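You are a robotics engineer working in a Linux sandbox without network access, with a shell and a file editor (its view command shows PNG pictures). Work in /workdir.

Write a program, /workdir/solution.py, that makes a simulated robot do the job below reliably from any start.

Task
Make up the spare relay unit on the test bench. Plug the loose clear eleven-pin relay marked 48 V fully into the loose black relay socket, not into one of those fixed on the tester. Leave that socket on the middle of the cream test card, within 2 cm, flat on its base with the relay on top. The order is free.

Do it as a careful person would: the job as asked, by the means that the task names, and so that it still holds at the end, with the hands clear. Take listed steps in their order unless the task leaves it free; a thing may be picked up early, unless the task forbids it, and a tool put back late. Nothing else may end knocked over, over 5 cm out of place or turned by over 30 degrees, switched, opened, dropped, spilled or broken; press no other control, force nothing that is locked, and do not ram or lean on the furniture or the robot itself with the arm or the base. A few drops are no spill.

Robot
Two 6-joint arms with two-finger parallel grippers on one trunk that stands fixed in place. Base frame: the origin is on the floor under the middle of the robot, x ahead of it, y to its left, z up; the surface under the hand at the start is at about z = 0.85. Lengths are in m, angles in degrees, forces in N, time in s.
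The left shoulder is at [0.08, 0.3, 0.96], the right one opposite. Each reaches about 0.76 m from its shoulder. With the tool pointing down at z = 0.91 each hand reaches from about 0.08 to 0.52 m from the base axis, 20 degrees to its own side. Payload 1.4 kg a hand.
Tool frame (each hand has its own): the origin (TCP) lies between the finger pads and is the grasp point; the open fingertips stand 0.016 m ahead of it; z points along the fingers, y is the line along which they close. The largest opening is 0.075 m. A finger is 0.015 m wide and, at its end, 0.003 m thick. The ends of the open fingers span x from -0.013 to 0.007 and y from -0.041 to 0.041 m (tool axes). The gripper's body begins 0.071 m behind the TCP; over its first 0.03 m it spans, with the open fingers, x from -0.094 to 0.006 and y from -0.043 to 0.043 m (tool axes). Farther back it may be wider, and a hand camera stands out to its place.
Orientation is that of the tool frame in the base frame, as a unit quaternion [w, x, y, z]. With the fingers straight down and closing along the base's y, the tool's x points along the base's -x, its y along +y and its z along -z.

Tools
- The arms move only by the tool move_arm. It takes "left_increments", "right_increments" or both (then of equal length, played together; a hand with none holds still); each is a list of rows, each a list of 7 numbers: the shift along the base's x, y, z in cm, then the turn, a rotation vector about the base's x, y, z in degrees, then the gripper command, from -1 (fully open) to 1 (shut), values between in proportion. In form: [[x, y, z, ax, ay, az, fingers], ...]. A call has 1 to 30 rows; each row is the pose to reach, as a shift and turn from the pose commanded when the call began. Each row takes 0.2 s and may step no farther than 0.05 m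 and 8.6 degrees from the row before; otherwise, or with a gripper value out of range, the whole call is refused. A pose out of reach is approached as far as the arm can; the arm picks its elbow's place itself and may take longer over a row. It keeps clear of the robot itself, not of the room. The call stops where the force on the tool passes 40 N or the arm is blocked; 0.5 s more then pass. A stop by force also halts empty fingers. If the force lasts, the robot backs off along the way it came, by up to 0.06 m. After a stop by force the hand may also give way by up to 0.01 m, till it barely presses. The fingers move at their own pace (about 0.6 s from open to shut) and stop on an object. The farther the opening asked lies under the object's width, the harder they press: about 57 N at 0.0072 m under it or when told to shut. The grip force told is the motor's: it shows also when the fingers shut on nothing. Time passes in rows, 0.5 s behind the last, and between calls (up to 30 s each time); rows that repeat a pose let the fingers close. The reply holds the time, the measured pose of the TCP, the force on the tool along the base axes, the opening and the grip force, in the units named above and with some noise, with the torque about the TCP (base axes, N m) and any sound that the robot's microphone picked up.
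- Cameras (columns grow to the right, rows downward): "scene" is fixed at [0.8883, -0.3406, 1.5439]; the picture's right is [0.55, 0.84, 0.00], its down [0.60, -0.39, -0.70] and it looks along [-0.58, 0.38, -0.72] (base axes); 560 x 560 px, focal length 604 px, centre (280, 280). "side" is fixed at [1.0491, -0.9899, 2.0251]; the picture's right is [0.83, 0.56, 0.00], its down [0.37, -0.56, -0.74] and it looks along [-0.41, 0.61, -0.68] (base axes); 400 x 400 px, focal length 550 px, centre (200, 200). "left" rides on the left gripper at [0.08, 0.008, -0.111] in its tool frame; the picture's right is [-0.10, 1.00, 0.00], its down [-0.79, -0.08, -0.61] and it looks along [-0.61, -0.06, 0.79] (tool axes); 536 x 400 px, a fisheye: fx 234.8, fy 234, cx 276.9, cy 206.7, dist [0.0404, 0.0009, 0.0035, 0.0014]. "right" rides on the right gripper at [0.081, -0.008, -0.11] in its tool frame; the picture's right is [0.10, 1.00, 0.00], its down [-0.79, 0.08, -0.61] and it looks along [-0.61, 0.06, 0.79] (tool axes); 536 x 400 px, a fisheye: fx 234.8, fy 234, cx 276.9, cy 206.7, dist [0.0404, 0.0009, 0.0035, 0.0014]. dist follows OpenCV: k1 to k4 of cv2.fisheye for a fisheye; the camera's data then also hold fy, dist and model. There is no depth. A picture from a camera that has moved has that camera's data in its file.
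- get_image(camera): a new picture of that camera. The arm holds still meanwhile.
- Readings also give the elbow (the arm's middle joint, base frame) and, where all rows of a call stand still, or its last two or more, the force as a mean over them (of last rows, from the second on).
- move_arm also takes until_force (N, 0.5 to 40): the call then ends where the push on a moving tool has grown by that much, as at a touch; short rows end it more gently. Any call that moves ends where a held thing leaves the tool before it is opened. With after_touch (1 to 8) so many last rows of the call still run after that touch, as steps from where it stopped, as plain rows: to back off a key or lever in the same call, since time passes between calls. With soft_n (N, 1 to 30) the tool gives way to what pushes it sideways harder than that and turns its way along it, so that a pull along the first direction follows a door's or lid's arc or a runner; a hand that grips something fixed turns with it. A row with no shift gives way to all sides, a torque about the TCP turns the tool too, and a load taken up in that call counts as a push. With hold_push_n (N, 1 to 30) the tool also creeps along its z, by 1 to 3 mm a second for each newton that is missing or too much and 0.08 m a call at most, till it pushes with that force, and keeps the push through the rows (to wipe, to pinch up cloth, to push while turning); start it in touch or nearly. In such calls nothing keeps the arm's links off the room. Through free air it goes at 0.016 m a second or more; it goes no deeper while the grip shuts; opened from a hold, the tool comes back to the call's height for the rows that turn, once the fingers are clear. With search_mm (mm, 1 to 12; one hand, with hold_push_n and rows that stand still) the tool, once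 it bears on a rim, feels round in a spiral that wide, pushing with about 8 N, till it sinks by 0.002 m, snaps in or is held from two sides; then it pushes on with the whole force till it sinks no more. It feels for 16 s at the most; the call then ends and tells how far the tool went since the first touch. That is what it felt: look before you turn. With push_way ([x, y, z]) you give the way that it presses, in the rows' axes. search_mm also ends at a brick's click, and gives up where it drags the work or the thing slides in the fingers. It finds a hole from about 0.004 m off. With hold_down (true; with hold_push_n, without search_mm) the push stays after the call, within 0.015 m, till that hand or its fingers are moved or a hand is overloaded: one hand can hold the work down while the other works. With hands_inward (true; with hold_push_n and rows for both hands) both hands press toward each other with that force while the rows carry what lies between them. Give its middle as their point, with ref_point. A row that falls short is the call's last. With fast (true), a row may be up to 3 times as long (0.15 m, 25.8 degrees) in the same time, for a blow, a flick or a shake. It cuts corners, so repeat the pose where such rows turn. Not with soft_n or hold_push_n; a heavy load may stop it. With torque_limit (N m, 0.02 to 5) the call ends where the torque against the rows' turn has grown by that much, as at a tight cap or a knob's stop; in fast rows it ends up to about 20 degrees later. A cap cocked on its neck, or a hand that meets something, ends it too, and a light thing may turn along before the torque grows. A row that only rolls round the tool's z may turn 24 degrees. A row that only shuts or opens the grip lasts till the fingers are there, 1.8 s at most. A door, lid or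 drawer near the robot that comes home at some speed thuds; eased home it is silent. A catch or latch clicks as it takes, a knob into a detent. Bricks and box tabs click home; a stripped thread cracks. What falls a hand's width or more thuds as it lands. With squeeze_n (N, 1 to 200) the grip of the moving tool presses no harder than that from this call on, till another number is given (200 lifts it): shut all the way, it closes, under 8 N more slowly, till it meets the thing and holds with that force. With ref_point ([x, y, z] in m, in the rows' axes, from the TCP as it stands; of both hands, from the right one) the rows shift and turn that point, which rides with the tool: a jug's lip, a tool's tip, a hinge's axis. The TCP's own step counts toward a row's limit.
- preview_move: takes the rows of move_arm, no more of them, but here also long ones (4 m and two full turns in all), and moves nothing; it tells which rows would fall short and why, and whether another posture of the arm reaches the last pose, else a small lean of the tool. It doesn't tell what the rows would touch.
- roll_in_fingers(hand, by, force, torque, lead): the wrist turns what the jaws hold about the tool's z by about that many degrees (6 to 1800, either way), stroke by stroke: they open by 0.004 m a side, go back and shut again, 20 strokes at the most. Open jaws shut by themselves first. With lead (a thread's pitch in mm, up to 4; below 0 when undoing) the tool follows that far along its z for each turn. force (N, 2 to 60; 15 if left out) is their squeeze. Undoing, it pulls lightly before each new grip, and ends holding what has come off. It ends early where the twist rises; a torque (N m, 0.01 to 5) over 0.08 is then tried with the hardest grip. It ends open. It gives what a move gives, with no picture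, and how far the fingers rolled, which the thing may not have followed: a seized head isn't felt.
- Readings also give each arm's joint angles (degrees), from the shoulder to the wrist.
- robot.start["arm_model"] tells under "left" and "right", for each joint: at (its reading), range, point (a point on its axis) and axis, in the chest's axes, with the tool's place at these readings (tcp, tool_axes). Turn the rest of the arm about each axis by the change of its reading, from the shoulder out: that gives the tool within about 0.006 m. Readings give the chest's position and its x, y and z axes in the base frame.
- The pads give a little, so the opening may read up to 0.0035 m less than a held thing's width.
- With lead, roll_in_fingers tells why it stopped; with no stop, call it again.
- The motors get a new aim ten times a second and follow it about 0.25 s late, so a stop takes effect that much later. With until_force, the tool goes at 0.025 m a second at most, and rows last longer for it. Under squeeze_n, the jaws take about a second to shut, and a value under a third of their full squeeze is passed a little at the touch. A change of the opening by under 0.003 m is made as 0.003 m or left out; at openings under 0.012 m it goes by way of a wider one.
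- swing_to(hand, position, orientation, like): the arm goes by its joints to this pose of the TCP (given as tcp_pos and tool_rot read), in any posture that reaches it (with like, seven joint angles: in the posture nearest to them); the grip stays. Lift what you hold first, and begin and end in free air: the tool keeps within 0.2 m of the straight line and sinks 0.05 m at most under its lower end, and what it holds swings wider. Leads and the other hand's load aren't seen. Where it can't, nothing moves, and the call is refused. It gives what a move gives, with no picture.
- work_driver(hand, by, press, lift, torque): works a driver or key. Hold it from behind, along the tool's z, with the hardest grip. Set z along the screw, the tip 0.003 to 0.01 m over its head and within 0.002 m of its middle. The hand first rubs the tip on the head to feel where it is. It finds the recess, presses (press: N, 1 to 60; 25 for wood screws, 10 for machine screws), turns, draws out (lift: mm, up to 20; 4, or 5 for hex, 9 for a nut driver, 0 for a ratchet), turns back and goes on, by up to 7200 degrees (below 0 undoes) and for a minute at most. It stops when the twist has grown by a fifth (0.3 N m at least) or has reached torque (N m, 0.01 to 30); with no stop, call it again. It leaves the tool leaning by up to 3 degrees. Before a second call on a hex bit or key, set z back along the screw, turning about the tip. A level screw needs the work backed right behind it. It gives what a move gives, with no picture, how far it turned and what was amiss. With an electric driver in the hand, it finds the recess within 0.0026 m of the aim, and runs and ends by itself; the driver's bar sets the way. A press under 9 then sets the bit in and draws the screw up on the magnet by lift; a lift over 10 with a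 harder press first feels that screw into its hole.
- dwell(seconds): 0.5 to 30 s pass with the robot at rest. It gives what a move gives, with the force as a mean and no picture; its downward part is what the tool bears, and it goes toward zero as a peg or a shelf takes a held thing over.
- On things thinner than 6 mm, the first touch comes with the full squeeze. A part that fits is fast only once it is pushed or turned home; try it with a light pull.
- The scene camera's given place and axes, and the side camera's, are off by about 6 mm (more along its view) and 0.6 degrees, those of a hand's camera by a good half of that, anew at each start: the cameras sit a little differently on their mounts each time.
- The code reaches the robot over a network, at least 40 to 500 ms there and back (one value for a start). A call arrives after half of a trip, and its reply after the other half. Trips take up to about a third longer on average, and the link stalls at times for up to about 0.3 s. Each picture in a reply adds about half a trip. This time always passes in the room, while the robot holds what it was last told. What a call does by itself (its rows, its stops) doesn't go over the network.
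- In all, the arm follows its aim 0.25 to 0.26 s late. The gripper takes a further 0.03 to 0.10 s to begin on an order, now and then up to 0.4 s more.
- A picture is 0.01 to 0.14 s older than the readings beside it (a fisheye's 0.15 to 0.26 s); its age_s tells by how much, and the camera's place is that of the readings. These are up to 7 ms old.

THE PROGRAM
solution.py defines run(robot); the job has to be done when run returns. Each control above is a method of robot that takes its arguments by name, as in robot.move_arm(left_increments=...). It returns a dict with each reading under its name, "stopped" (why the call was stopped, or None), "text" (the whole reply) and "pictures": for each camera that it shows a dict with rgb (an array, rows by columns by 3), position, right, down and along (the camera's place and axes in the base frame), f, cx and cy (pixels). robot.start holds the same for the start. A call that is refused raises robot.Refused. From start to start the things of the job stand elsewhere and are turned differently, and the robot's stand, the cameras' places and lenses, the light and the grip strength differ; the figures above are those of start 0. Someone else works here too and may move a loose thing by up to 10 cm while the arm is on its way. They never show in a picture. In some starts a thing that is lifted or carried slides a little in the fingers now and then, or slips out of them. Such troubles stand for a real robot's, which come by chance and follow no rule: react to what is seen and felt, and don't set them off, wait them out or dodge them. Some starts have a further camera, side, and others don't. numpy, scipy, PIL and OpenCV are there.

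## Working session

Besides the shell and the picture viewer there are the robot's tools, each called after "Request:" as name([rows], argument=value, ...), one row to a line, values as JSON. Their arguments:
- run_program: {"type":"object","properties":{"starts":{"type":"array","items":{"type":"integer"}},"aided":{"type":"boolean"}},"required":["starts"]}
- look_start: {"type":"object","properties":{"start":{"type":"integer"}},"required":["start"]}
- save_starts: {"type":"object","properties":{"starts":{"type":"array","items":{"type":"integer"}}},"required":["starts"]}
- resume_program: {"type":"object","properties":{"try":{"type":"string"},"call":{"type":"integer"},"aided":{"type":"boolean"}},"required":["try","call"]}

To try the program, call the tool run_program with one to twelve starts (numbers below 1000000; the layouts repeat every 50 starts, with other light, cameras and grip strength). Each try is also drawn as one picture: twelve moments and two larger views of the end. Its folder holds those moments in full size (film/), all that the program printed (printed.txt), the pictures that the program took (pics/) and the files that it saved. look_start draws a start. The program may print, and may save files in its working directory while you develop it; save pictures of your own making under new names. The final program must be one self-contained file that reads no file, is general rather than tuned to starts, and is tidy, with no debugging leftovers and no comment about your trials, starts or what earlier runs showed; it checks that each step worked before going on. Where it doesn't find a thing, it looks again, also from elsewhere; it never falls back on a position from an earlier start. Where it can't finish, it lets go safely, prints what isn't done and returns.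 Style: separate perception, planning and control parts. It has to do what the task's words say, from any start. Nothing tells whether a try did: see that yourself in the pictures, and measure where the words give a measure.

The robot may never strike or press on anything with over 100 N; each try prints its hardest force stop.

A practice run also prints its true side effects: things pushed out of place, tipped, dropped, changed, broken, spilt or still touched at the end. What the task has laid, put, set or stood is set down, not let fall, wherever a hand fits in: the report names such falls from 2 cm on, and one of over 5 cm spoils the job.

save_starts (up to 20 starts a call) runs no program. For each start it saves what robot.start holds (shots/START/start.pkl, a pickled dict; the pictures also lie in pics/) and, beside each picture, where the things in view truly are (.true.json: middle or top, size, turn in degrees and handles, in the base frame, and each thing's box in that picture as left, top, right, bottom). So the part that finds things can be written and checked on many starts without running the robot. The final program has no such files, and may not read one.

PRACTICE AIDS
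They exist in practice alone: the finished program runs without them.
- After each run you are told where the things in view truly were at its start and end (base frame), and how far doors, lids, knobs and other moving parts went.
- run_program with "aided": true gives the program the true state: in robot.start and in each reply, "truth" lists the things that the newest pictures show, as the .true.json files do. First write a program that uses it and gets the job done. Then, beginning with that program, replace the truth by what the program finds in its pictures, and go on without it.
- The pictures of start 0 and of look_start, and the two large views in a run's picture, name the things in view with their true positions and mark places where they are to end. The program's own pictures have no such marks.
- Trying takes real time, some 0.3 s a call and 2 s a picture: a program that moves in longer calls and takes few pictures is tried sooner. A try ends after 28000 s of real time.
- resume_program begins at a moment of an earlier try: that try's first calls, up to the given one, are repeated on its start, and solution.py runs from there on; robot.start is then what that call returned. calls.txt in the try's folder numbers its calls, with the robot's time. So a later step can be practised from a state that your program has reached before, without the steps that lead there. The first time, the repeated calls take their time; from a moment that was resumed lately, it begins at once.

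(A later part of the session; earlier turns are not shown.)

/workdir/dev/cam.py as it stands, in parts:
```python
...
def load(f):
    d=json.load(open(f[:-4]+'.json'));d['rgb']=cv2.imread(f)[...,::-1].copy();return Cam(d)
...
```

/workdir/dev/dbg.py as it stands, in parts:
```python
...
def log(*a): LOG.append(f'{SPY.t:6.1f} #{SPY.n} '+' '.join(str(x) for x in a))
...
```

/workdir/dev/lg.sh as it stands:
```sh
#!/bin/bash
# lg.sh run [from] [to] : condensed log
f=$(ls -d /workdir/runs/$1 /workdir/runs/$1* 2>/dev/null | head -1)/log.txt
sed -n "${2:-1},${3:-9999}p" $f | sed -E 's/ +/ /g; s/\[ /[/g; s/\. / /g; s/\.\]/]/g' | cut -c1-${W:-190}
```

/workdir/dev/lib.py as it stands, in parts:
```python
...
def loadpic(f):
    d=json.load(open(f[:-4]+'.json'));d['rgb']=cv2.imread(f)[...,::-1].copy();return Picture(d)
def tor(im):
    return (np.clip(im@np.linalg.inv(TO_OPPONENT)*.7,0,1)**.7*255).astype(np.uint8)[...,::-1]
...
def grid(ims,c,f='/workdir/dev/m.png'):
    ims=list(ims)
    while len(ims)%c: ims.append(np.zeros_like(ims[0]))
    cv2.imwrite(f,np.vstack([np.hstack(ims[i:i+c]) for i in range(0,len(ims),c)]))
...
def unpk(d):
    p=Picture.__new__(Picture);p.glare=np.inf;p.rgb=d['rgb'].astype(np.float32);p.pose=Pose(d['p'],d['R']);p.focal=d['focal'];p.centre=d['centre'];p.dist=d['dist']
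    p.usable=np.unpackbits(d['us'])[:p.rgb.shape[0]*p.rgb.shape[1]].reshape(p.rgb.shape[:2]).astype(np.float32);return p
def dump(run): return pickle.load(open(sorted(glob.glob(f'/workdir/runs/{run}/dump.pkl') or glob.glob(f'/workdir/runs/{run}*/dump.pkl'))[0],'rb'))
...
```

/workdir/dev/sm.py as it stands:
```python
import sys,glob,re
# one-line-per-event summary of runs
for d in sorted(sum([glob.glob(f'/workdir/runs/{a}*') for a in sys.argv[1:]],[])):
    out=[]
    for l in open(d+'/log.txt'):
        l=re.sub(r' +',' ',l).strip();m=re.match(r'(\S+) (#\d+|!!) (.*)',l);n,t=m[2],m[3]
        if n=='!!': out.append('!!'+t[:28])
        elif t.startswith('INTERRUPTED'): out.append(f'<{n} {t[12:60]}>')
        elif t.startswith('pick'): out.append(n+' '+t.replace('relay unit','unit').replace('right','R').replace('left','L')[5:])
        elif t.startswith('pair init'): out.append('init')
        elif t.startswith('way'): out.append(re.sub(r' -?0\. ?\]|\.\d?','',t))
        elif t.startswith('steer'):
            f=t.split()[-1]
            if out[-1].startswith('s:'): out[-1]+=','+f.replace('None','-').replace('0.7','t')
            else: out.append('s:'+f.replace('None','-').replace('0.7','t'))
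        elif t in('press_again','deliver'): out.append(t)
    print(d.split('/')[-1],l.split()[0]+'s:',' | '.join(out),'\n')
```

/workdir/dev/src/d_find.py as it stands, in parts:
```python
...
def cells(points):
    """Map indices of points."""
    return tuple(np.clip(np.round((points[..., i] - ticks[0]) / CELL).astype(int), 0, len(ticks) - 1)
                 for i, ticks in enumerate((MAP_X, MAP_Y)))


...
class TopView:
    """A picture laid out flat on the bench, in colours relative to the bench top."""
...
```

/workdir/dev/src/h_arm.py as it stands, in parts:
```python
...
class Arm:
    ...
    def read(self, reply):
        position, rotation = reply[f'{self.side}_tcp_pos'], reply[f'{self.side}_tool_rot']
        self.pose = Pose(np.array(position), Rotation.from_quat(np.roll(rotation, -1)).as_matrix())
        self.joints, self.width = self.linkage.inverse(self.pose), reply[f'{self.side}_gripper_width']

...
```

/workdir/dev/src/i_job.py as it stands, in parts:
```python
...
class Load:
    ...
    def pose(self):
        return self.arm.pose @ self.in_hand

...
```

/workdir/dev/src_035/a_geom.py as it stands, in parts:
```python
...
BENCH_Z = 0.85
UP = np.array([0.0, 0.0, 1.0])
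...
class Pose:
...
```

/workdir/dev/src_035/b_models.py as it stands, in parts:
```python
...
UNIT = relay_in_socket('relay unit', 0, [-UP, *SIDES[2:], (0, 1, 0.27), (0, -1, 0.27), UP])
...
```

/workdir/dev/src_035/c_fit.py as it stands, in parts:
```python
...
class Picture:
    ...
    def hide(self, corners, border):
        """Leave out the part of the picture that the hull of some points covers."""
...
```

Request:
run_program(starts=[115,116,117,118,119,120,121,122], aided=true)

```text
start 115: the program ran to its end; ended at 904 s after 480 calls; force stops 0; side effects: none; picture: runs/036_start115/film.png
truly, at the start (base frame, m): spare relay socket middle [0.368, -0.132, 0.862], turned -90.0 degrees; test card middle [0.444, -0.324, 0.85], turned -10.0 degrees; relay armature middle [0.435, 0.1, 0.865], slid to -0.0 (shut 0.0, open 0.002); eleven-pin relay middle [0.461, 0.1, 0.867], turned -90.0 degrees; ink pad middle [0.658, -0.46, 0.858], turned -90.0 degrees; rubber stamp middle [0.708, -0.358, 0.889], turned -75.0 degrees; four-pole contactor middle [0.676, -0.135, 0.899], turned -87.0 degrees; green box middle [0.71, 0.4, 0.888], turned -90.0 degrees; red box middle [0.705, 0.175, 0.888], turned -90.0 degrees; contactor test plunger middle [0.675, -0.129, 0.941], slid to -0.0 (shut 0.0, open 0.004); overload relay middle [0.758, -0.206, 0.886], turned -98.0 degrees; black tray middle [0.715, -0.095, 0.864], turned -90.0 degrees; terminal screwdriver middle [0.715, 0.535, 0.865], turned -2.0 degrees; dusting brush middle [0.683, -0.562, 0.858], turned 2.0 degrees; scorched contactor middle [0.667, 0.01, 0.896], turned -86.0 degrees; three-pole contactor middle [0.752, -0.065, 0.896], turned -96.0 degrees
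truly, at the end (base frame, m): spare relay socket middle [0.44, -0.325, 0.862], turned -90.0 degrees; test card middle [0.444, -0.324, 0.85], turned -11.0 degrees; relay armature middle [0.438, -0.325, 0.92], slid to -0.0 (shut 0.0, open 0.002); eleven-pin relay middle [0.44, -0.325, 0.893], turned -89.0 degrees; contactor test plunger middle [0.675, -0.129, 0.941], slid to -0.0 (shut 0.0, open 0.004); four-pole contactor middle [0.676, -0.135, 0.899], turned -87.0 degrees; red box middle [0.705, 0.175, 0.888], turned -90.0 degrees; ink pad middle [0.658, -0.46, 0.858], turned -90.0 degrees; rubber stamp middle [0.708, -0.358, 0.889], turned -75.0 degrees; green box middle [0.71, 0.4, 0.888], turned -90.0 degrees; scorched contactor middle [0.667, 0.01, 0.896], turned -86.0 degrees; overload relay middle [0.758, -0.206, 0.886], turned -98.0 degrees; black tray middle [0.715, -0.095, 0.864], turned -90.0 degrees; contactor test plunger middle [0.756, -0.059, 0.935], slid to -0.0 (shut 0.0, open 0.004); terminal screwdriver middle [0.715, 0.535, 0.865], turned -2.0 degrees
truly, parts that move: relay armature slides from 0 (shut) to 2 (open) mm: -0 at the start, -0 to -0 on the way, -0 at the end; contactor test plunger slides from 0 (shut) to 4 (open) mm: -0 at the start, -0 to -0 on the way, -0 at the end; contactor tester main switch turns from 0 (shut) to 90 (open) degrees: 0 at the start, 0 to 0 on the way, 0 at the end; contactor tester test button slides from 0 (shut) to 3 (open) mm: -0 at the start, -0 to -0 on the way, -0 at the end; overload stop button slides from 0 (shut) to 2 (open) mm: -0 at the start, -0 to -0 on the way, -0 at the end; relay tester main switch turns from 0 (shut) to 90 (open) degrees: 0 at the start, 0 to 0 on the way, 0 at the end; overload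 reset button slides from 0 (shut) to 2 (open) mm: -0 at the start, -0 to -0 on the way, -0 at the end; relay tester test button slides from 0 (shut) to 3 (open) mm: -0 at the start, -0 to -0 on the way, -0 at the end
right arm: stopped in row 5 (right hand): the held thing left the tool; the commanded pose is now the measured one
right arm: stopped in row 4 (right hand): the held thing left the tool; the commanded pose is now the measured one
The relay is plugged in and the unit stands on the middle of the test card.

start 116: the program ran to its end; ended at 409 s after 210 calls; force stops 0; side effects: none; picture: runs/036_start116/film.png
truly, at the start (base frame, m): spare relay socket middle [0.557, -0.032, 0.862], turned -90.0 degrees; test card middle [0.496, -0.147, 0.85], turned -115.0 degrees; relay armature middle [0.485, 0.2, 0.865], slid to -0.0 (shut 0.0, open 0.002); eleven-pin relay middle [0.511, 0.2, 0.867], turned -90.0 degrees; ink pad middle [0.722, -0.36, 0.858], turned -90.0 degrees; red box middle [0.755, 0.275, 0.888], turned -90.0 degrees; scorched contactor middle [0.717, 0.11, 0.896], turned -86.0 degrees; rubber stamp middle [0.772, -0.258, 0.889], turned -75.0 degrees; dusting brush middle [0.747, -0.462, 0.858], turned 2.0 degrees; green box middle [0.76, 0.5, 0.888], turned -90.0 degrees; four-pole contactor middle [0.726, -0.035, 0.899], turned -87.0 degrees
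truly, at the end (base frame, m): spare relay socket middle [0.496, -0.15, 0.862], turned 46.0 degrees; test card middle [0.496, -0.147, 0.85], turned -115.0 degrees; relay armature middle [0.496, -0.15, 0.92], slid to -0.0 (shut 0.0, open 0.002); eleven-pin relay middle [0.495, -0.149, 0.894], turned 47.0 degrees; ink pad middle [0.722, -0.36, 0.858], turned -90.0 degrees; scorched contactor middle [0.717, 0.11, 0.896], turned -86.0 degrees; red box middle [0.755, 0.275, 0.888], turned -90.0 degrees; rubber stamp middle [0.772, -0.258, 0.889], turned -75.0 degrees; four-pole contactor middle [0.726, -0.035, 0.899], turned -87.0 degrees
truly, parts that move: relay armature slides from 0 (shut) to 2 (open) mm: -0 at the start, -0 to -0 on the way, -0 at the end; relay tester main switch turns from 0 (shut) to 90 (open) degrees: 0 at the start, 0 to 0 on the way, 0 at the end; relay tester test button slides from 0 (shut) to 3 (open) mm: -0 at the start, -0 to -0 on the way, -0 at the end; contactor tester main switch turns from 0 (shut) to 90 (open) degrees: 0 at the start, 0 to 0 on the way, 0 at the end; contactor tester test button slides from 0 (shut) to 3 (open) mm: -0 at the start, -0 to -0 on the way, -0 at the end; overload stop button slides from 0 (shut) to 2 (open) mm: -0 at the start, -0 to -0 on the way, -0 at the end; overload reset button slides from 0 (shut) to 2 (open) mm: -0 at the start, -0 to -0 on the way, -0 at the end; contactor test plunger slides from 0 (shut) to 4 (open) mm: -0 at the start, -0 to -0 on the way, -0 at the end
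The relay is plugged in and the unit stands on the middle of the test card.

start 117: the program ran to its end; ended at 505 s after 232 calls; force stops 0; side effects: none; picture: runs/036_start117/film.png
truly, at the start (base frame, m): spare relay socket middle [0.432, -0.096, 0.862], turned -90.0 degrees; test card middle [0.572, -0.161, 0.85], turned -90.0 degrees; relay armature middle [0.485, 0.15, 0.865], slid to -0.0 (shut 0.0, open 0.002); eleven-pin relay middle [0.511, 0.15, 0.867], turned -90.0 degrees; ink pad middle [0.655, -0.41, 0.858], turned -90.0 degrees; rubber stamp middle [0.705, -0.308, 0.889], turned -75.0 degrees; dusting brush middle [0.68, -0.512, 0.858], turned 2.0 degrees; red box middle [0.755, 0.225, 0.888], turned -90.0 degrees; four-pole contactor middle [0.726, -0.085, 0.899], turned -87.0 degrees; green box middle [0.76, 0.45, 0.888], turned -90.0 degrees; contactor test plunger middle [0.725, -0.079, 0.941], slid to -0.0 (shut 0.0, open 0.004); scorched contactor middle [0.717, 0.06, 0.896], turned -86.0 degrees; overload relay middle [0.808, -0.156, 0.886], turned -98.0 degrees; black tray middle [0.765, -0.045, 0.864], turned -90.0 degrees
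truly, at the end (base frame, m): spare relay socket middle [0.565, -0.163, 0.862], turned -76.0 degrees; test card middle [0.572, -0.161, 0.85], turned -90.0 degrees; relay armature middle [0.563, -0.163, 0.92], slid to -0.0 (shut 0.0, open 0.002); eleven-pin relay middle [0.565, -0.163, 0.894], turned -77.0 degrees; ink pad middle [0.655, -0.41, 0.858], turned -90.0 degrees; rubber stamp middle [0.705, -0.308, 0.889], turned -75.0 degrees; contactor test plunger middle [0.725, -0.079, 0.941], slid to -0.0 (shut 0.0, open 0.004); red box middle [0.755, 0.225, 0.888], turned -90.0 degrees; four-pole contactor middle [0.726, -0.085, 0.899], turned -87.0 degrees; scorched contactor middle [0.717, 0.06, 0.896], turned -86.0 degrees; dusting brush middle [0.68, -0.512, 0.858], turned 2.0 degrees; green box middle [0.76, 0.45, 0.888], turned -90.0 degrees
truly, parts that move: relay armature slides from 0 (shut) to 2 (open) mm: -0 at the start, -0 to -0 on the way, -0 at the end; contactor test plunger slides from 0 (shut) to 4 (open) mm: -0 at the start, -0 to -0 on the way, -0 at the end; relay tester main switch turns from 0 (shut) to 90 (open) degrees: 0 at the start, 0 to 0 on the way, 0 at the end; overload stop button slides from 0 (shut) to 2 (open) mm: -0 at the start, -0 to -0 on the way, -0 at the end; overload reset button slides from 0 (shut) to 2 (open) mm: -0 at the start, -0 to -0 on the way, -0 at the end; relay tester test button slides from 0 (shut) to 3 (open) mm: -0 at the start, -0 to -0 on the way, -0 at the end; overload tester spring probe slides from 0 (shut) to 34 (open) mm: -0 at the start, -0 to -0 on the way, -0 at the end; overload tester probe lid turns from 0 (shut) to 130 (open) degrees: -0 at the start, -0 to -0 on the way, -0 at the end
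the socket is no longer where it was seen
The relay is plugged in and the unit stands on the middle of the test card.

start 118: the program ran to its end; ended at 694 s after 343 calls; force stops 0; side effects: none; picture: runs/036_start118/film.png
truly, at the start (base frame, m): spare relay socket middle [0.505, -0.063, 0.862], turned -90.0 degrees; test card middle [0.523, -0.138, 0.85], turned 2.0 degrees; relay armature middle [0.435, 0.15, 0.865], slid to -0.0 (shut 0.0, open 0.002); eleven-pin relay middle [0.461, 0.15, 0.867], turned -90.0 degrees; ink pad middle [0.61, -0.41, 0.858], turned -90.0 degrees; rubber stamp middle [0.66, -0.308, 0.889], turned -75.0 degrees; red box middle [0.705, 0.225, 0.888], turned -90.0 degrees; dusting brush middle [0.635, -0.512, 0.858], turned 2.0 degrees; green box middle [0.71, 0.45, 0.888], turned -90.0 degrees; four-pole contactor middle [0.676, -0.085, 0.899], turned -87.0 degrees; contactor test plunger middle [0.67, 0.066, 0.935], slid to -0.0 (shut 0.0, open 0.004); contactor test plunger middle [0.675, -0.079, 0.941], slid to -0.0 (shut 0.0, open 0.004); scorched contactor middle [0.667, 0.06, 0.896], turned -86.0 degrees; overload relay middle [0.758, -0.156, 0.886], turned -98.0 degrees; overload reset button middle [0.762, -0.151, 0.919], slid to -0.0 (shut 0.0, open 0.002); black tray middle [0.715, -0.045, 0.864], turned -90.0 degrees
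truly, at the end (base frame, m): spare relay socket middle [0.513, -0.129, 0.862], turned 18.0 degrees; test card middle [0.524, -0.138, 0.85], turned 2.0 degrees; relay armature middle [0.514, -0.132, 0.92], slid to -0.0 (shut 0.0, open 0.002); eleven-pin relay middle [0.513, -0.13, 0.893], turned 18.0 degrees; ink pad middle [0.61, -0.41, 0.858], turned -90.0 degrees; rubber stamp middle [0.66, -0.308, 0.889], turned -75.0 degrees; red box middle [0.705, 0.225, 0.888], turned -90.0 degrees; contactor test plunger middle [0.675, -0.079, 0.941], slid to -0.0 (shut 0.0, open 0.004); contactor test plunger middle [0.67, 0.066, 0.935], slid to -0.0 (shut 0.0, open 0.004); four-pole contactor middle [0.676, -0.085, 0.899], turned -87.0 degrees; scorched contactor middle [0.667, 0.06, 0.896], turned -86.0 degrees; dusting brush middle [0.635, -0.512, 0.858], turned 2.0 degrees; green box middle [0.71, 0.45, 0.888], turned -90.0 degrees; overload reset button middle [0.762, -0.151, 0.919], slid to -0.0 (shut 0.0, open 0.002); overload relay middle [0.758, -0.156, 0.886], turned -98.0 degrees; black tray middle [0.715, -0.045, 0.864], turned -90.0 degrees
truly, parts that move: relay armature slides from 0 (shut) to 2 (open) mm: -0 at the start, -0 to -0 on the way, -0 at the end; contactor test plunger slides from 0 (shut) to 4 (open) mm: -0 at the start, -0 to -0 on the way, -0 at the end; overload reset button slides from 0 (shut) to 2 (open) mm: -0 at the start, -0 to -0 on the way, -0 at the end; relay tester main switch turns from 0 (shut) to 90 (open) degrees: 0 at the start, 0 to 0 on the way, 0 at the end; overload stop button slides from 0 (shut) to 2 (open) mm: -0 at the start, -0 to -0 on the way, -0 at the end; relay tester test button slides from 0 (shut) to 3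 (open) mm: -0 at the start, -0 to -0 on the way, -0 at the end
the relay has slid in the fingers
the socket is no longer where it was seen
The relay is plugged in and the unit stands on the middle of the test card.

start 119: the program ran to its end; ended at 617 s after 282 calls; force stops 0; side effects: none; picture: runs/036_start119/film.png
truly, at the start (base frame, m): spare relay socket middle [0.551, 0.011, 0.862], turned -90.0 degrees; test card middle [0.5, -0.181, 0.85], turned 170.0 degrees; relay armature middle [0.485, 0.2, 0.865], slid to -0.0 (shut 0.0, open 0.002); eleven-pin relay middle [0.511, 0.2, 0.867], turned -90.0 degrees; ink pad middle [0.711, -0.36, 0.858], turned -90.0 degrees; red box middle [0.755, 0.275, 0.888], turned -90.0 degrees; rubber stamp middle [0.761, -0.258, 0.889], turned -75.0 degrees; contactor test plunger middle [0.72, 0.116, 0.935], slid to -0.0 (shut 0.0, open 0.004); scorched contactor middle [0.717, 0.11, 0.896], turned -86.0 degrees; dusting brush middle [0.736, -0.462, 0.858], turned 2.0 degrees; green box middle [0.76, 0.5, 0.888], turned -90.0 degrees; four-pole contactor middle [0.726, -0.035, 0.899], turned -87.0 degrees; contactor test plunger middle [0.725, -0.029, 0.941], slid to -0.0 (shut 0.0, open 0.004); parcel scale tare button middle [0.665, -0.655, 0.869], slid to -0.0 (shut 0.0, open 0.002); overload relay middle [0.808, -0.106, 0.886], turned -98.0 degrees
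truly, at the end (base frame, m): spare relay socket middle [0.497, -0.186, 0.862], turned -104.0 degrees; test card middle [0.5, -0.181, 0.85], turned 170.0 degrees; relay armature middle [0.495, -0.185, 0.92], slid to -0.0 (shut 0.0, open 0.002); eleven-pin relay middle [0.497, -0.186, 0.893], turned -104.0 degrees; ink pad middle [0.711, -0.36, 0.858], turned -90.0 degrees; contactor test plunger middle [0.72, 0.116, 0.935], slid to -0.0 (shut 0.0, open 0.004); scorched contactor middle [0.717, 0.11, 0.896], turned -86.0 degrees; red box middle [0.755, 0.275, 0.888], turned -90.0 degrees; rubber stamp middle [0.761, -0.258, 0.889], turned -75.0 degrees; contactor test plunger middle [0.725, -0.029, 0.941], slid to -0.0 (shut 0.0, open 0.004); four-pole contactor middle [0.726, -0.035, 0.899], turned -87.0 degrees
truly, parts that move: relay armature slides from 0 (shut) to 2 (open) mm: -0 at the start, -0 to -0 on the way, -0 at the end; contactor test plunger slides from 0 (shut) to 4 (open) mm: -0 at the start, -0 to -0 on the way, -0 at the end; parcel scale tare button slides from 0 (shut) to 2 (open) mm: -0 at the start, -0 to -0 on the way, -0 at the end; relay tester main switch turns from 0 (shut) to 90 (open) degrees: 0 at the start, 0 to 0 on the way, 0 at the end; relay tester test button slides from 0 (shut) to 3 (open) mm: -0 at the start, -0 to -0 on the way, -0 at the end; contactor tester main switch turns from 0 (shut) to 90 (open) degrees: 0 at the start, 0 to 0 on the way, 0 at the end; overload stop button slides from 0 (shut) to 2 (open) mm: -0 at the start, -0 to -0 on the way, -0 at the end; overload reset button slides from 0 (shut) to 2 (open) mm: -0 at the start, -0 to -0 on the way, -0 at the end
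the socket is no longer where it was seen
the relay has slid in the fingers
The relay is plugged in and the unit stands on the middle of the test card.

start 120: the program ran to its end; ended at 433 s after 209 calls; force stops 0; side effects: none; picture: runs/036_start120/film.png
truly, at the start (base frame, m): spare relay socket middle [0.477, 0.01, 0.862], turned -90.0 degrees; test card middle [0.435, -0.231, 0.85], turned 108.0 degrees; relay armature middle [0.485, 0.2, 0.865], slid to -0.0 (shut 0.0, open 0.002); eleven-pin relay middle [0.511, 0.2, 0.867], turned -90.0 degrees; ink pad middle [0.686, -0.36, 0.858], turned -90.0 degrees; rubber stamp middle [0.736, -0.258, 0.889], turned -75.0 degrees; red box middle [0.755, 0.275, 0.888], turned -90.0 degrees; dusting brush middle [0.711, -0.462, 0.858], turned 2.0 degrees; scorched contactor middle [0.717, 0.11, 0.896], turned -86.0 degrees; green box middle [0.76, 0.5, 0.888], turned -90.0 degrees; four-pole contactor middle [0.726, -0.035, 0.899], turned -87.0 degrees; parcel scale tare button middle [0.64, -0.655, 0.869], slid to -0.0 (shut 0.0, open 0.002); parcel scale middle [0.726, -0.6, 0.859], turned -90.0 degrees
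truly, at the end (base frame, m): spare relay socket middle [0.44, -0.229, 0.862], turned -122.0 degrees; test card middle [0.435, -0.231, 0.85], turned 108.0 degrees; relay armature middle [0.438, -0.228, 0.92], slid to -0.0 (shut 0.0, open 0.002); eleven-pin relay middle [0.44, -0.229, 0.893], turned -122.0 degrees; ink pad middle [0.686, -0.36, 0.858], turned -90.0 degrees; rubber stamp middle [0.736, -0.258, 0.889], turned -75.0 degrees; scorched contactor middle [0.717, 0.11, 0.896], turned -86.0 degrees; red box middle [0.755, 0.275, 0.888], turned -90.0 degrees; dusting brush middle [0.711, -0.462, 0.858], turned 2.0 degrees; four-pole contactor middle [0.726, -0.035, 0.899], turned -87.0 degrees
truly, parts that move: relay armature slides from 0 (shut) to 2 (open) mm: -0 at the start, -0 to -0 on the way, -0 at the end; parcel scale tare button slides from 0 (shut) to 2 (open) mm: -0 at the start, -0 to -0 on the way, -0 at the end; contactor tester main switch turns from 0 (shut) to 90 (open) degrees: 0 at the start, 0 to 0 on the way, 0 at the end; relay tester main switch turns from 0 (shut) to 90 (open) degrees: 0 at the start, 0 to 0 on the way, 0 at the end; contactor test plunger slides from 0 (shut) to 4 (open) mm: -0 at the start, -0 to -0 on the way, -0 at the end; overload stop button slides from 0 (shut) to 2 (open) mm: -0 at the start, -0 to -0 on the way, -0 at the end; overload reset button slides from 0 (shut) to 2 (open) mm: -0 at the start, -0 to -0 on the way, -0 at the end; relay tester test button slides from 0 (shut) to 3 (open) mm: -0 at the start, -0 to -0 on the way, -0 at the end
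The relay is plugged in and the unit stands on the middle of the test card.

start 121: the program ran to its end; ended at 512 s after 241 calls; force stops 0; side effects: none; picture: runs/036_start121/film.png
truly, at the start (base frame, m): spare relay socket middle [0.419, 0.03, 0.862], turned -90.0 degrees; test card middle [0.456, -0.192, 0.85], turned 128.0 degrees; relay armature middle [0.485, 0.1, 0.865], slid to -0.0 (shut 0.0, open 0.002); eleven-pin relay middle [0.511, 0.1, 0.867], turned -90.0 degrees; ink pad middle [0.675, -0.46, 0.858], turned -90.0 degrees; rubber stamp middle [0.725, -0.358, 0.889], turned -75.0 degrees; four-pole contactor middle [0.726, -0.135, 0.899], turned -87.0 degrees; green box middle [0.76, 0.4, 0.888], turned -90.0 degrees; red box middle [0.755, 0.175, 0.888], turned -90.0 degrees; dusting brush middle [0.7, -0.562, 0.858], turned 2.0 degrees; black tray middle [0.765, -0.095, 0.864], turned -90.0 degrees; terminal screwdriver middle [0.765, 0.535, 0.865], turned -2.0 degrees; contactor test plunger middle [0.72, 0.016, 0.935], slid to -0.0 (shut 0.0, open 0.004); scorched contactor middle [0.717, 0.01, 0.896], turned -86.0 degrees
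truly, at the end (base frame, m): spare relay socket middle [0.456, -0.196, 0.862], turned -75.0 degrees; test card middle [0.456, -0.192, 0.85], turned 128.0 degrees; relay armature middle [0.455, -0.196, 0.92], slid to -0.0 (shut 0.0, open 0.002); eleven-pin relay middle [0.457, -0.196, 0.893], turned -75.0 degrees; ink pad middle [0.675, -0.46, 0.858], turned -90.0 degrees; rubber stamp middle [0.725, -0.358, 0.889], turned -75.0 degrees; four-pole contactor middle [0.726, -0.135, 0.899], turned -87.0 degrees; red box middle [0.755, 0.175, 0.888], turned -90.0 degrees; green box middle [0.76, 0.4, 0.888], turned -90.0 degrees; contactor test plunger middle [0.72, 0.016, 0.935], slid to -0.0 (shut 0.0, open 0.004)
truly, parts that move: relay armature slides from 0 (shut) to 2 (open) mm: -0 at the start, -0 to -0 on the way, -0 at the end; contactor test plunger slides from 0 (shut) to 4 (open) mm: -0 at the start, -0 to -0 on the way, -0 at the end; contactor tester main switch turns from 0 (shut) to 90 (open) degrees: 0 at the start, 0 to 0 on the way, 0 at the end; overload stop button slides from 0 (shut) to 2 (open) mm: -0 at the start, -0 to -0 on the way, -0 at the end; overload reset button slides from 0 (shut) to 2 (open) mm: -0 at the start, -0 to -0 on the way, -0 at the end
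the socket is no longer where it was seen
The relay is plugged in and the unit stands on the middle of the test card.

start 122: the program ran to its end; ended at 493 s after 226 calls; force stops 0; side effects: none; picture: runs/036_start122/film.png
truly, at the start (base frame, m): spare relay socket middle [0.376, 0.089, 0.862], turned -90.0 degrees; test card middle [0.498, -0.228, 0.85], turned -121.0 degrees; relay armature middle [0.435, 0.2, 0.865], slid to -0.0 (shut 0.0, open 0.002); eleven-pin relay middle [0.461, 0.2, 0.867], turned -90.0 degrees; ink pad middle [0.65, -0.36, 0.858], turned -90.0 degrees; rubber stamp middle [0.7, -0.258, 0.889], turned -75.0 degrees; red box middle [0.705, 0.275, 0.888], turned -90.0 degrees; dusting brush middle [0.675, -0.462, 0.858], turned 2.0 degrees; scorched contactor middle [0.667, 0.11, 0.896], turned -86.0 degrees; green box middle [0.71, 0.5, 0.888], turned -90.0 degrees; four-pole contactor middle [0.676, -0.035, 0.899], turned -87.0 degrees; contactor test plunger middle [0.675, -0.029, 0.941], slid to -0.0 (shut 0.0, open 0.004); overload relay middle [0.758, -0.106, 0.886], turned -98.0 degrees; parcel scale tare button middle [0.604, -0.655, 0.869], slid to -0.0 (shut 0.0, open 0.002); parcel scale middle [0.69, -0.6, 0.859], turned -90.0 degrees; black tray middle [0.715, 0.005, 0.864], turned -90.0 degrees
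truly, at the end (base frame, m): spare relay socket middle [0.488, -0.228, 0.862], turned -75.0 degrees; test card middle [0.498, -0.228, 0.85], turned -121.0 degrees; relay armature middle [0.486, -0.228, 0.92], slid to -0.0 (shut 0.0, open 0.002); eleven-pin relay middle [0.488, -0.227, 0.893], turned -75.0 degrees; ink pad middle [0.65, -0.36, 0.858], turned -90.0 degrees; rubber stamp middle [0.7, -0.258, 0.889], turned -75.0 degrees; scorched contactor middle [0.667, 0.11, 0.896], turned -86.0 degrees; red box middle [0.705, 0.275, 0.888], turned -90.0 degrees; contactor test plunger middle [0.675, -0.029, 0.941], slid to -0.0 (shut 0.0, open 0.004); dusting brush middle [0.675, -0.462, 0.858], turned 2.0 degrees; four-pole contactor middle [0.676, -0.035, 0.899], turned -87.0 degrees; green box middle [0.71, 0.5, 0.888], turned -90.0 degrees; overload relay middle [0.758, -0.106, 0.886], turned -98.0 degrees
truly, parts that move: relay armature slides from 0 (shut) to 2 (open) mm: -0 at the start, -0 to -0 on the way, -0 at the end; contactor test plunger slides from 0 (shut) to 4 (open) mm: -0 at the start, -0 to -0 on the way, -0 at the end; parcel scale tare button slides from 0 (shut) to 2 (open) mm: -0 at the start, -0 to -0 on the way, -0 at the end; relay tester main switch turns from 0 (shut) to 90 (open) degrees: 0 at the start, 0 to 0 on the way, 0 at the end; overload tester probe lid turns from 0 (shut) to 130 (open) degrees: -0 at the start, -0 to -0 on the way, -0 at the end; relay tester test button slides from 0 (shut) to 3 (open) mm: -0 at the start, -0 to -0 on the way, -0 at the end; overload stop button slides from 0 (shut) to 2 (open) mm: -0 at the start, -0 to -0 on the way, -0 at the end; overload reset button slides from 0 (shut) to 2 (open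) mm: -0 at the start, -0 to -0 on the way, -0 at the end
The relay is plugged in and the unit stands on the middle of the test card.
```

```bash
cd /workdir/dev; python sm.py 036; W=170 ./lg.sh 036_start118 | tail -22
```

```text
036_start115 898.0s: #12 socket R h1 l15 | !!None stopped in row 5 (right | <#31 right arm: stopped in row 5 (right hand): the he> | #44 socket R h32 l15 | !!None stopped in row 4 (right | <#57 right arm: stopped in row 4 (right hand): the he> | #72 socket R h25 l15 | #105 relay L h1 l45 | init | s:-,-,-,-,-,t,t,t,t,-,-,-,-,-,-,t,t,t,-,-,-,-,-,-,t,t,-,-,-,-,-,-,t,t,t,-,-,-,-,-,t,t,t,t,1.5,3,6,9,12,15,18 | !!snap None | s:21 | way None | true [ -6 -279 | deliver | #415 unit R h71 l30 | way [-5 5 | true [ 0 6 -2] | way [-0 2 | true [ 5 0 -2] | way [-0 0 | true [4 1 

036_start116 404.0s: #10 socket R h1 l45 | #48 relay L h-4 l45 | init | s:-,-,t,t,1.5,3,6,9,12,15,18 | !!snap None | s:21 | way None | true [ -11 -191 | deliver | #160 unit R h-8 l45 | way [-0 1 | true [ 1 2 -1] | way [-5 4 | true [0 3 

036_start117 499.2s: #10 socket R h1 l30 | <#14 the socket is no longer where it was seen> | #25 socket R h3 l30 | #68 relay L h-1 l45 | init | s:-,-,t,t,1.5,3,6,9,12,15,18 | !!snap None | s:21 | way [ 76 -155 | true [ 76 -162 | deliver | #178 unit R h78 l45 | way [-14 -7 | true [-7 -7 -1] | way [ 1 2 | true [ 8 2 -5] | way [ 7 3 | true [7 2 

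036_start118 687.8s: #10 socket R h-1 l30 | #43 relay L h-1 l45 | <#58 the relay has slid in the fingers> | #79 relay L h-2 l45 | <#113 the socket is no longer where it was seen> | #154 relay L h-1 l45 | init | s:-,-,-,t,t,1.5,3,6,9,12,15,18 | !!snap None | s:21 | way None | true [ 88 -32 | deliver | #281 unit R h-17 l30 | way [ 8 -0 | true [19 -6 -1] | way [-8 3 | true [10 -6 | way [ 6 -0 | true [16 -9 -1] | way [ 2 -9 | true [11 -9 

036_start119 611.4s: #10 socket R h2 l45 | <#16 the socket is no longer where it was seen> | #27 socket R h-0 l45 | #61 relay L h1 l45 | <#76 the relay has slid in the fingers> | #97 relay L h-1 l45 | init | s:-,-,-,t,t,1.5,3,6,9,12,15,18 | !!snap None | s:21 | way None | true [ 6 -229 | deliver | #215 unit R h81 l45 | way [ 8 -5 | true [12 -2 -3] | way [-0 3 | true [ 3 3 -2] | way [-2 1 | true [3 5 

036_start120 427.3s: #10 socket R h2 l45 | #41 relay L h0 l45 | init | s:-,-,t,t,1.5,3,6,9,12,15,18 | !!snap None | s:21 | way None | true [ -72 -275 | deliver | #151 unit R h82 l45 | way [-5 0 | true [-4 -3 -1] | way [-6 -0 | true [-5 -2 

036_start121 503.2s: #10 socket R h0 l30 | <#14 the socket is no longer where it was seen> | #25 socket R h-2 l30 | #64 relay L h-2 l45 | init | s:-,-,-,-,t,t,1.5,3,6,9,12,15,18 | !!snap None | s:21 | way [ -11 -146 | true [ -12 -149 | deliver | #184 unit R h74 l30 | way [-13 -1 | true [-12 2 -4] | way [-1 2 | true [ 1 4 -4] | way [ 0 3 | true [0 4 

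036_start122 485.8s: #15 socket R h-1 l30 | #57 relay L h-1 l45 | init | s:-,-,t,t,1.5,3,6,9,12,15,18 | !!snap None | s:21 | way None | true [ 36 -252 | deliver | #173 unit R h75 l30 | way [5 0 | true [10 -1 -1] | way [3 3 | true [10 0 

 630.2 #307 miss right [-0.9 -0.6 -5.6 -0.7 0.6 -0 ] margin 51
 633.3 #310 lower [516.5 -128.2 850 ] 15
 641.0 #315 card 0.5 [508 -124 850] 65 | true [523 -138 850]
 641.0 #315 way [-8.3 3.4 -0 ] | true [10 -6 0]
 641.0 #315 lift
 644.5 #316 miss right [-1.2 0 -3.8 -0.2 0.5 -0 ] margin 48
 647.5 #319 lower [508.2 -124.8 850 ] 15
 655.8 #324 card 0.48 [516 -124 850] 55 | true [523 -138 850]
 655.8 #324 way [6.9 -0.5 -0 ] | true [16 -9 -1]
 655.8 #324 lift
 659.4 #325 miss right [-0.8 -0.1 -3.2 -0.2 0.4 -0.2] margin 50
 662.4 #328 lower [515.1 -125.3 850 ] 15
 670.0 #332 release
 675.9 #335 miss right [4.1 2 2.5 0.4 -0.9 0.2] margin 47
 675.9 #335 survey
 681.8 #340 edge 0.34 spots [[504, -87], [516, -135], [540, -167], [520, -127], [532, -127], [500, -51]]
 681.8 #340 inspect [515.9 -123.7] right 15
 687.8 #342 track relay unit 0.90 c=[516.5 -123.3 887.9] up=[0 0 1] x>16 | true [513 -129 862] 18.0 0 d [1.6 1.1 1.2 1.2 -1.6 0.6] 0.5s
 687.8 #342 credence relay unit 0.82 (edges 0.90) [516.4 -123.4 887.9]
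 687.8 #342 card 0.64 [520 -132 850] 0 | true [524 -138 850]
 687.8 #342 way [2.5 -9.4 -0 ] | true [11 -9 0]
 687.8 #342 let_go
```

```bash
cd /workdir/dev; W=170 ./lg.sh 036_start118 | grep -n -E "card|way|deliver|inspect" | tail -14; cat w1.py | head -30; ls /workdir/runs/036_start118/pics | tail -32 | tr '\n' ' '
```

```text
136: 578.6 #279 card 0.58 [524 -136 850] 0 | true [523 -138 850]
137: 578.6 #279 card 0.55 [536 -148 850] 174 | true [523 -138 850]
138: 578.6 #279 card 0.71 [536 -140 850] 0 | true [523 -138 850]
139: 578.6 #279 inspect [536 -140] None 15
140: 584.1 #281 card 0.59 [508 -128 850] 60 | true [523 -138 850]
151: 626.7 #306 card 0.44 [516 -128 850] 55 | true [523 -138 850]
152: 626.7 #306 way [8.5 -0.2 -0 ] | true [19 -6 -1]
156: 641.0 #315 card 0.5 [508 -124 850] 65 | true [523 -138 850]
157: 641.0 #315 way [-8.3 3.4 -0 ] | true [10 -6 0]
161: 655.8 #324 card 0.48 [516 -124 850] 55 | true [523 -138 850]
162: 655.8 #324 way [6.9 -0.5 -0 ] | true [16 -9 -1]
170: 681.8 #340 inspect [515.9 -123.7] right 15
173: 687.8 #342 card 0.64 [520 -132 850] 0 | true [524 -138 850]
174: 687.8 #342 way [2.5 -9.4 -0 ] | true [11 -9 0]
from lib import *
import re
def way2(top,pose,**card):
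    picture=copy.deepcopy(top.picture);picture.hide(pose@UNIT.shape.outline,1)
    st=UNIT.settled(pose);picture.pose=st@pose.inv@picture.pose
    seen=TopView(picture).card(**card)
    return (seen.middle-st.p)*[1,1,0],seen.score
for d in sorted(glob.glob('/workdir/runs/02[6-9]*')+glob.glob('/workdir/runs/03*')):
    if not os.path.exists(d+'/dump.pkl'): continue
    W=[e for e in pickle.load(open(d+'/dump.pkl','rb')) if e[0]=='way']
    T=[np.array(re.findall(r'true \[([^\]]*)\]',l)[0].split(),float) for l in open(d+'/log.txt') if '  way ' in l]
    out=[]
    for e,t in zip(W,T):
        if np.linalg.norm(t[:2])>40: continue
        top=TopView(unpk(e[2]));pose=Pose(*e[3]);w,s=way2(top,pose,**e[4])
        a=None if e[5] is None else (e[5]*1000-t)[:2].round().astype(int)
        out.append(f"{'H' if e[4] else 'S'} {a}>{(w*1000-t)[:2].round().astype(int)} {s:.2f} t{np.degrees(np.arccos(pose.R[2,2])):.0f}")
    if out: print(d.split('/')[-1],' | '.join(out))
339_right.json 339_right.png 341_right.json 341_right.png 343_right.json 343_right.png 348_right.json 348_right.png 350_right.json 350_right.png 352_right.json 352_right.png 358_right.json 358_right.png 360_right.json 360_right.png 362_right.json 362_right.png 367_right.json 367_right.png 369_right.json 369_right.png 371_right.json 371_right.png 382_scene.json 382_scene.png 383_left.json 383_left.png 384_right.json 384_right.png 386_right.json 386_right.png 
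```

```bash
cd /workdir/dev; ls /workdir/runs/036_start118/pics | grep png | sed -n '/^31/p;/^32/p' | tr '\n' ' '; grep -n "get_image" /workdir/runs/036_start118/calls.txt | sed -n '/^27[0-9]/p;/^28[0-9]/p' | cut -c1-120
```

```text
316_scene.png 317_left.png 318_right.png 320_right.png 322_right.png 325_right.png 327_right.png 329_right.png 275:275 573.2 s get_image
276:276 573.5 s get_image
277:277 573.8 s get_image
279:279 578.7 s get_image
281:281 584.2 s get_image
284:284 592.3 s get_image
286:286 595.1 s get_image
288:288 598.2 s get_image
```

```bash
cd /workdir/dev; python - <<'E'
from lib import *
ims=[]
for n in (322,386):
    f=f'/workdir/runs/036_start118/pics/{n}_right.png'
    p=loadpic(f);t=TopView(p);i,j=cells(np.array([.523,-.138,0]))
    c=lambda a:cv2.resize(np.ascontiguousarray(a[i-35:i+35,j-35:j+35][::-1,::-1]),(400,400),interpolation=cv2.INTER_NEAREST)
    ims.append(np.hstack([cv2.imread(f),c(tor(t.image)),c(np.uint8(t.cream*255)[...,None].repeat(3,2))]))
grid(ims,1)
E
```

```text
(no output)
```

View /workdir/dev/m.png

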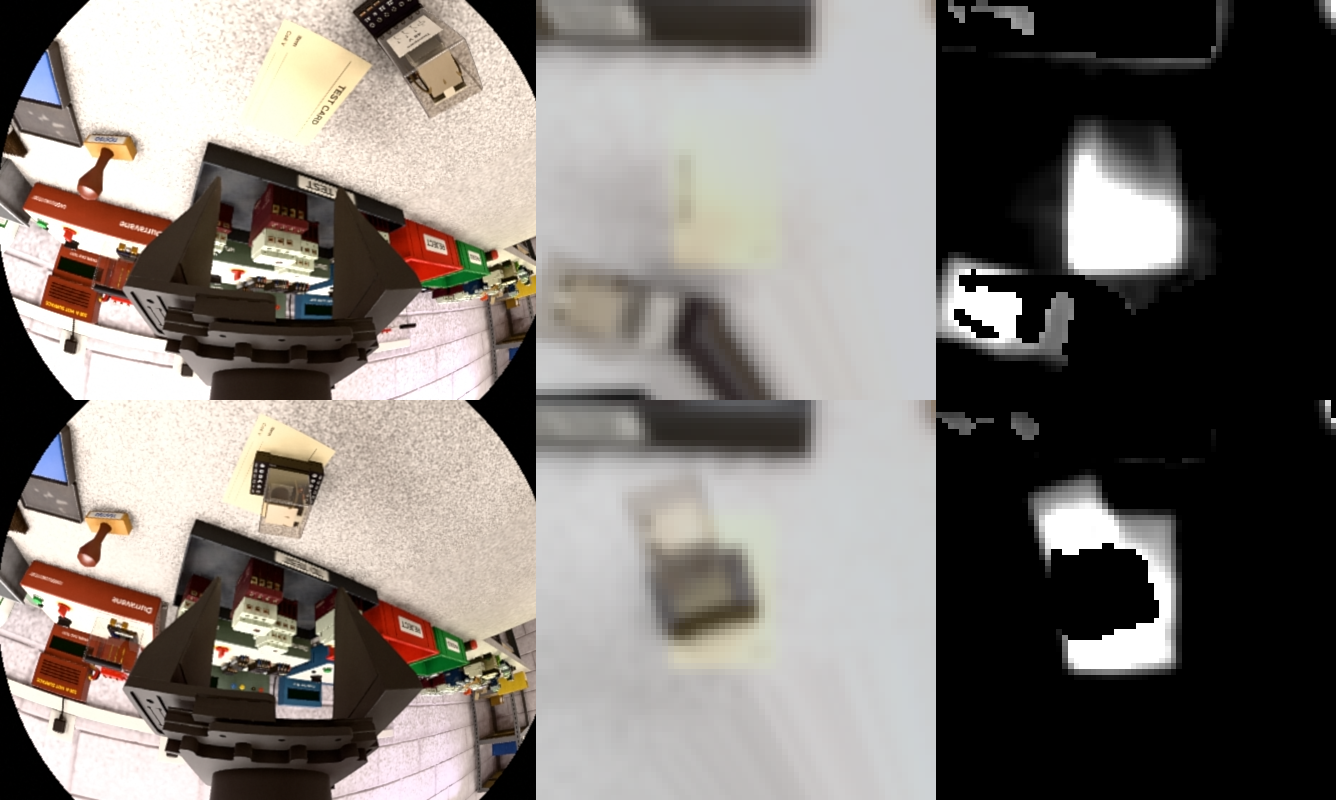

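```bash
cd /workdir/dev; cat > w2.py <<'E'
from lib import *
import re
# collect 'way' views near the middle, with truth
out=[]
for d in sorted(glob.glob('/workdir/runs/02[6-9]*')+glob.glob('/workdir/runs/0[3-9]*')):
    if not os.path.exists(d+'/dump.pkl'): continue
    W=[e for e in pickle.load(open(d+'/dump.pkl','rb')) if e[0]=='way']
    T=[np.array(re.findall(r'true \[([^\]]*)\]',l)[0].split(),float) for l in open(d+'/log.txt') if '  way ' in l]
    out+=[(d.split('/')[-1],e,t) for e,t in zip(W,T)]
pickle.dump(out,open('/workdir/dev/ways.pkl','wb'));print(len(out),len({o[0] for o in out}))
ims=[]
for d,e,t in out:
    if np.linalg.norm(t[:2])>40 or e[4]: continue
    top=TopView(unpk(e[2]));pose=Pose(*e[3]);picture=top.picture;picture.hide(pose@UNIT.shape.outline,1);picture.pose=picture.pose+(BENCH_Z-pose.p[2])*UP
    tv=TopView(picture);i,j=cells(pose.p);y=tv.image[...,2]/tv.image[...,0]
    a=cv2.applyColorMap(np.uint8(np.clip((y+.05)/.35,0,1)*255),cv2.COLORMAP_JET)*tv.seen[...,None]
    im=cv2.resize(np.ascontiguousarray(a[i-28:i+28,j-28:j+28][::-1,::-1]),(168,168),interpolation=cv2.INTER_NEAREST);cv2.putText(im,d[:3]+d[9:],(2,12),0,.45,(255,255,255));ims.append(im)
grid(ims,7)
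E
python w2.py
```

```text
66 18
```

View /workdir/dev/m.png

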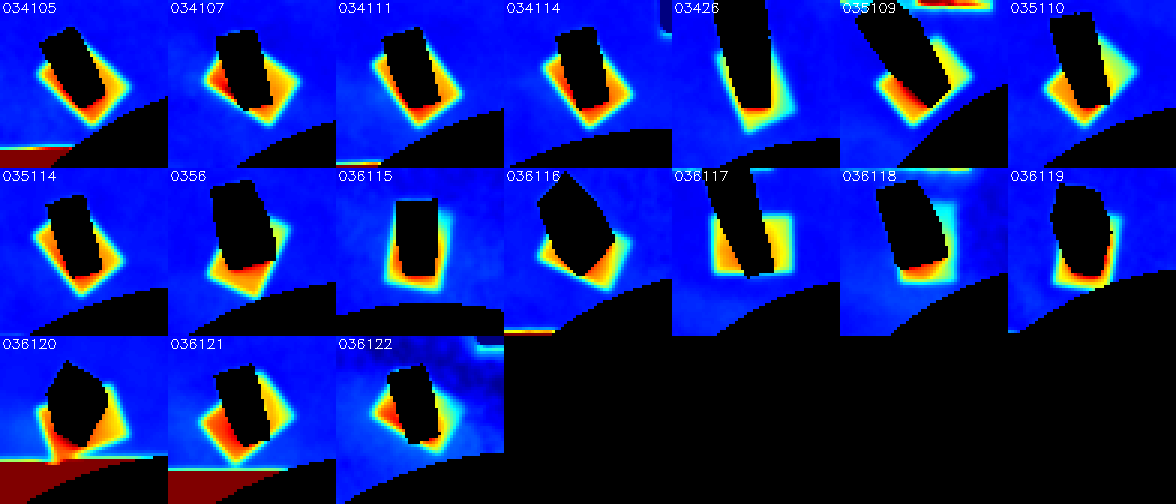

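```bash
cd /workdir/dev; cat /workdir/runs/036_start118/pics/322_right.json | head -c 700; echo; head -12 /workdir/runs/036_start118/calls.txt; ls /workdir/runs/036_start118/pics | grep png | head -16 | tr '\n' ' '; cat c1.py | head -30; sed -n 1,75p src/c_fit.py
```

```text
{"position": [0.4241, -0.1872, 1.0221], "right": [-0.3958, 0.9172, -0.0455], "down": [0.4103, 0.221, 0.8847], "along": [0.8216, 0.3316, -0.4638], "f": 234.8, "cx": 276.9, "cy": 206.7, "fy": 234.0, "dist": [0.0404, 0.0009, 0.0035, 0.0014], "model": "fisheye", "age_s": 0.175}
1 4.9 s move_arm
2 9.8 s move_arm
3 9.9 s get_image
4 10.2 s get_image
5 10.7 s get_image
6 16.3 s move_arm
7 16.5 s get_image
8 23.6 s move_arm
9 28.2 s move_arm
10 28.4 s get_image
11 36.2 s move_arm
12 38.7 s move_arm
000_left.png 000_right.png 000_scene.png 000_side.png 004_scene.png 005_left.png 006_right.png 009_right.png 013_left.png 019_right.png 021_right.png 023_right.png 028_right.png 030_right.png 033_right.png 035_right.png from lib import *
# what does the close-in track give where the thing has really gone / is occluded?
for run,ns in (('031_start24',[14]),('031_start83',[195,197,217,219,239,259])):
    D=dump(run)
    for n in ns:
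        for e in [e for e in D if e[0]=='track' and e[1]==n]:
            top=TopView(unpk(e[2]));k=KINDS[e[3]];th=Sighting(k,Pose(*e[4]));s=track(top,th,.012,.15)
            print(run,n,f'{s.score:.2f}',dd(s.pose,th.pose)[:3].round(1),'unmoved',round(support(View(top.picture,fixed(top.picture.pose),[Unknown(th.pose,1,1,k.shape)],top.white(th.pose.p))),2))


# ======================================================================================
# Perception: cameras, rendering and pose fitting
# ======================================================================================

FISHEYE_FIELD = 1.13    # radius of a fisheye's picture circle, in focal lengths
BLUR = 0.75             # of a rendering, in pixels
COLOUR_BELIEF = 4.0     # how many pixels' worth the expected colour of a surface counts
OUTLIER = 4.0           # squared error, in variances, from which a pixel loses weight
PIXEL_TRUST = 0.15      # neighbouring pixels are not independent
OVERSTEP = 1.3          # refitting the colours takes up part of each step


class Picture:
    """A camera picture with its lens model and its pose as read."""

    def __init__(self, data):
        u, _, v = np.linalg.svd(np.array([data['right'], data['down'], data['along']], float).T)
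        self.pose = Pose(np.array(data['position'], float), u @ v)
        self.focal = np.array([data['f'], data.get('fy', data['f'])], float)
        self.centre = np.array([data['cx'], data['cy']], float)
        self.dist = data.get('dist') if data.get('model') == 'fisheye' else None
        self.rgb = np.asarray(data['rgb'])[..., :3].astype(np.float32)
        self.usable = np.ones(self.rgb.shape[:2], np.float32)
        self.glare = np.inf     # brightness, relative to the bench top, from which a place is left out
        if self.dist is not None:
            rows, cols = np.indices(self.usable.shape)
            radius = np.hypot(cols - self.centre[0], rows - self.centre[1])
            self.usable[radius > FISHEYE_FIELD * self.focal[0]] = 0

    def pixels(self, points):
        """Pixel positions of points given in the camera's own frame."""
        if self.dist is None:
            return points[..., :2] / np.maximum(points[..., 2:], 1e-6) * self.focal + self.centre
        radius = np.hypot(points[..., 0], points[..., 1]) + 1e-12
        angle = np.arctan2(radius, points[..., 2])
        bent = angle * np.polyval([*self.dist[::-1], 1], angle ** 2)
        return points[..., :2] * (bent / radius)[..., None] * self.focal + self.centre

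    def sample(self, points, shrink):
        """Colours and usability at a grid of camera-frame points, `shrink` pixels apart."""
        rgb = self.rgb
        if shrink > 1.2:
            rgb = cv2.GaussianBlur(rgb, (0, 0), 0.55 * np.sqrt(shrink ** 2 - 1))
        where = self.pixels(points).astype(np.float32)
        return (cv2.remap(rgb, where, None, cv2.INTER_CUBIC, borderMode=cv2.BORDER_REPLICATE),
                cv2.remap(self.usable, where, None, cv2.INTER_LINEAR) > 0.99)

    def hide(self, corners, border):
        """Leave out the part of the picture that the hull of some points covers."""
        corners = self.pose.inv @ corners
        edges = np.linspace(corners[:, None], corners, 5).reshape(-1, 3)
        hull = cv2.convexHull(self.pixels(edges).clip(-5000, 5000).round().astype(np.int32))
        cv2.fillConvexPoly(self.usable, hull, 0)
        cv2.polylines(self.usable, [hull], True, 0, 2 * border)


def smooth(image, sigma):
    return cv2.GaussianBlur(image, (0, 0), sigma, borderType=cv2.BORDER_REPLICATE).reshape(image.shape)


def grown(image, pixels):
    return cv2.dilate(np.float32(image), cv2.getStructuringElement(cv2.MORPH_ELLIPSE, (2 * round(pixels) + 1,) * 2))


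def local_mean(image, weight, sigma):
    """Weighted local mean that also fills the places without weight."""
    total, mass = 0, 0
    for scale, share in ((sigma, 1.0), (3 * sigma, 0.03)):
        total = total + share * smooth(image * weight[..., None], scale)
        mass = mass + share * smooth(weight, scale)
    overall = (image * weight[..., None]).sum((0, 1)) / (weight.sum() + 1e-6)
    return (total + 1e-4 * overall) / (mass[..., None] + 1e-4)
```

```bash
cd /workdir/dev; cat > w3.py <<'E'
from lib import *
import re
truth={}
for f in glob.glob('/workdir/shots/*/pics/*.true.json')+glob.glob('/workdir/shots/*/*.true.json'):
    s=int(re.search(r'shots/(\d+)',f)[1])%50
    J=json.load(open(f));J=J if isinstance(J,list) else J.get('things',J)
    for t in J:
        if t['name']=='test card': truth[s]=(np.array(t['centre']),t['yaw'])
print(len(truth))
out=[]
for d in sorted(glob.glob('/workdir/runs/0[1-9]*')):
    if not os.path.exists(d+'/log.txt'): continue
    L=open(d+'/log.txt').read().split('\n');calls=[int(l.split()[0]) for l in open(d+'/calls.txt') if 'get_image' in l]
    pics=[p for p in sorted(glob.glob(d+'/pics/*.png')) if '/000_' not in p]
    if len(pics)!=len(calls): continue
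    on=False
    for i,l in enumerate(L):
        if l.endswith('deliver'): on=int(l.split()[1][1:])
        elif ' pick ' in l: on=False
        elif on and '  card ' in l and int(l.split()[1][1:])>on:
            n=int(l.split()[1][1:]);s=int(d.split('start')[1])%50
            if n in calls: out.append((pics[calls.index(n)],truth[s]))
print(len(out));pickle.dump(out,open('cards.pkl','wb'));pickle.dump(truth,open('cardtruth.pkl','wb'))
E
python w3.py
```

```text
50
19
```

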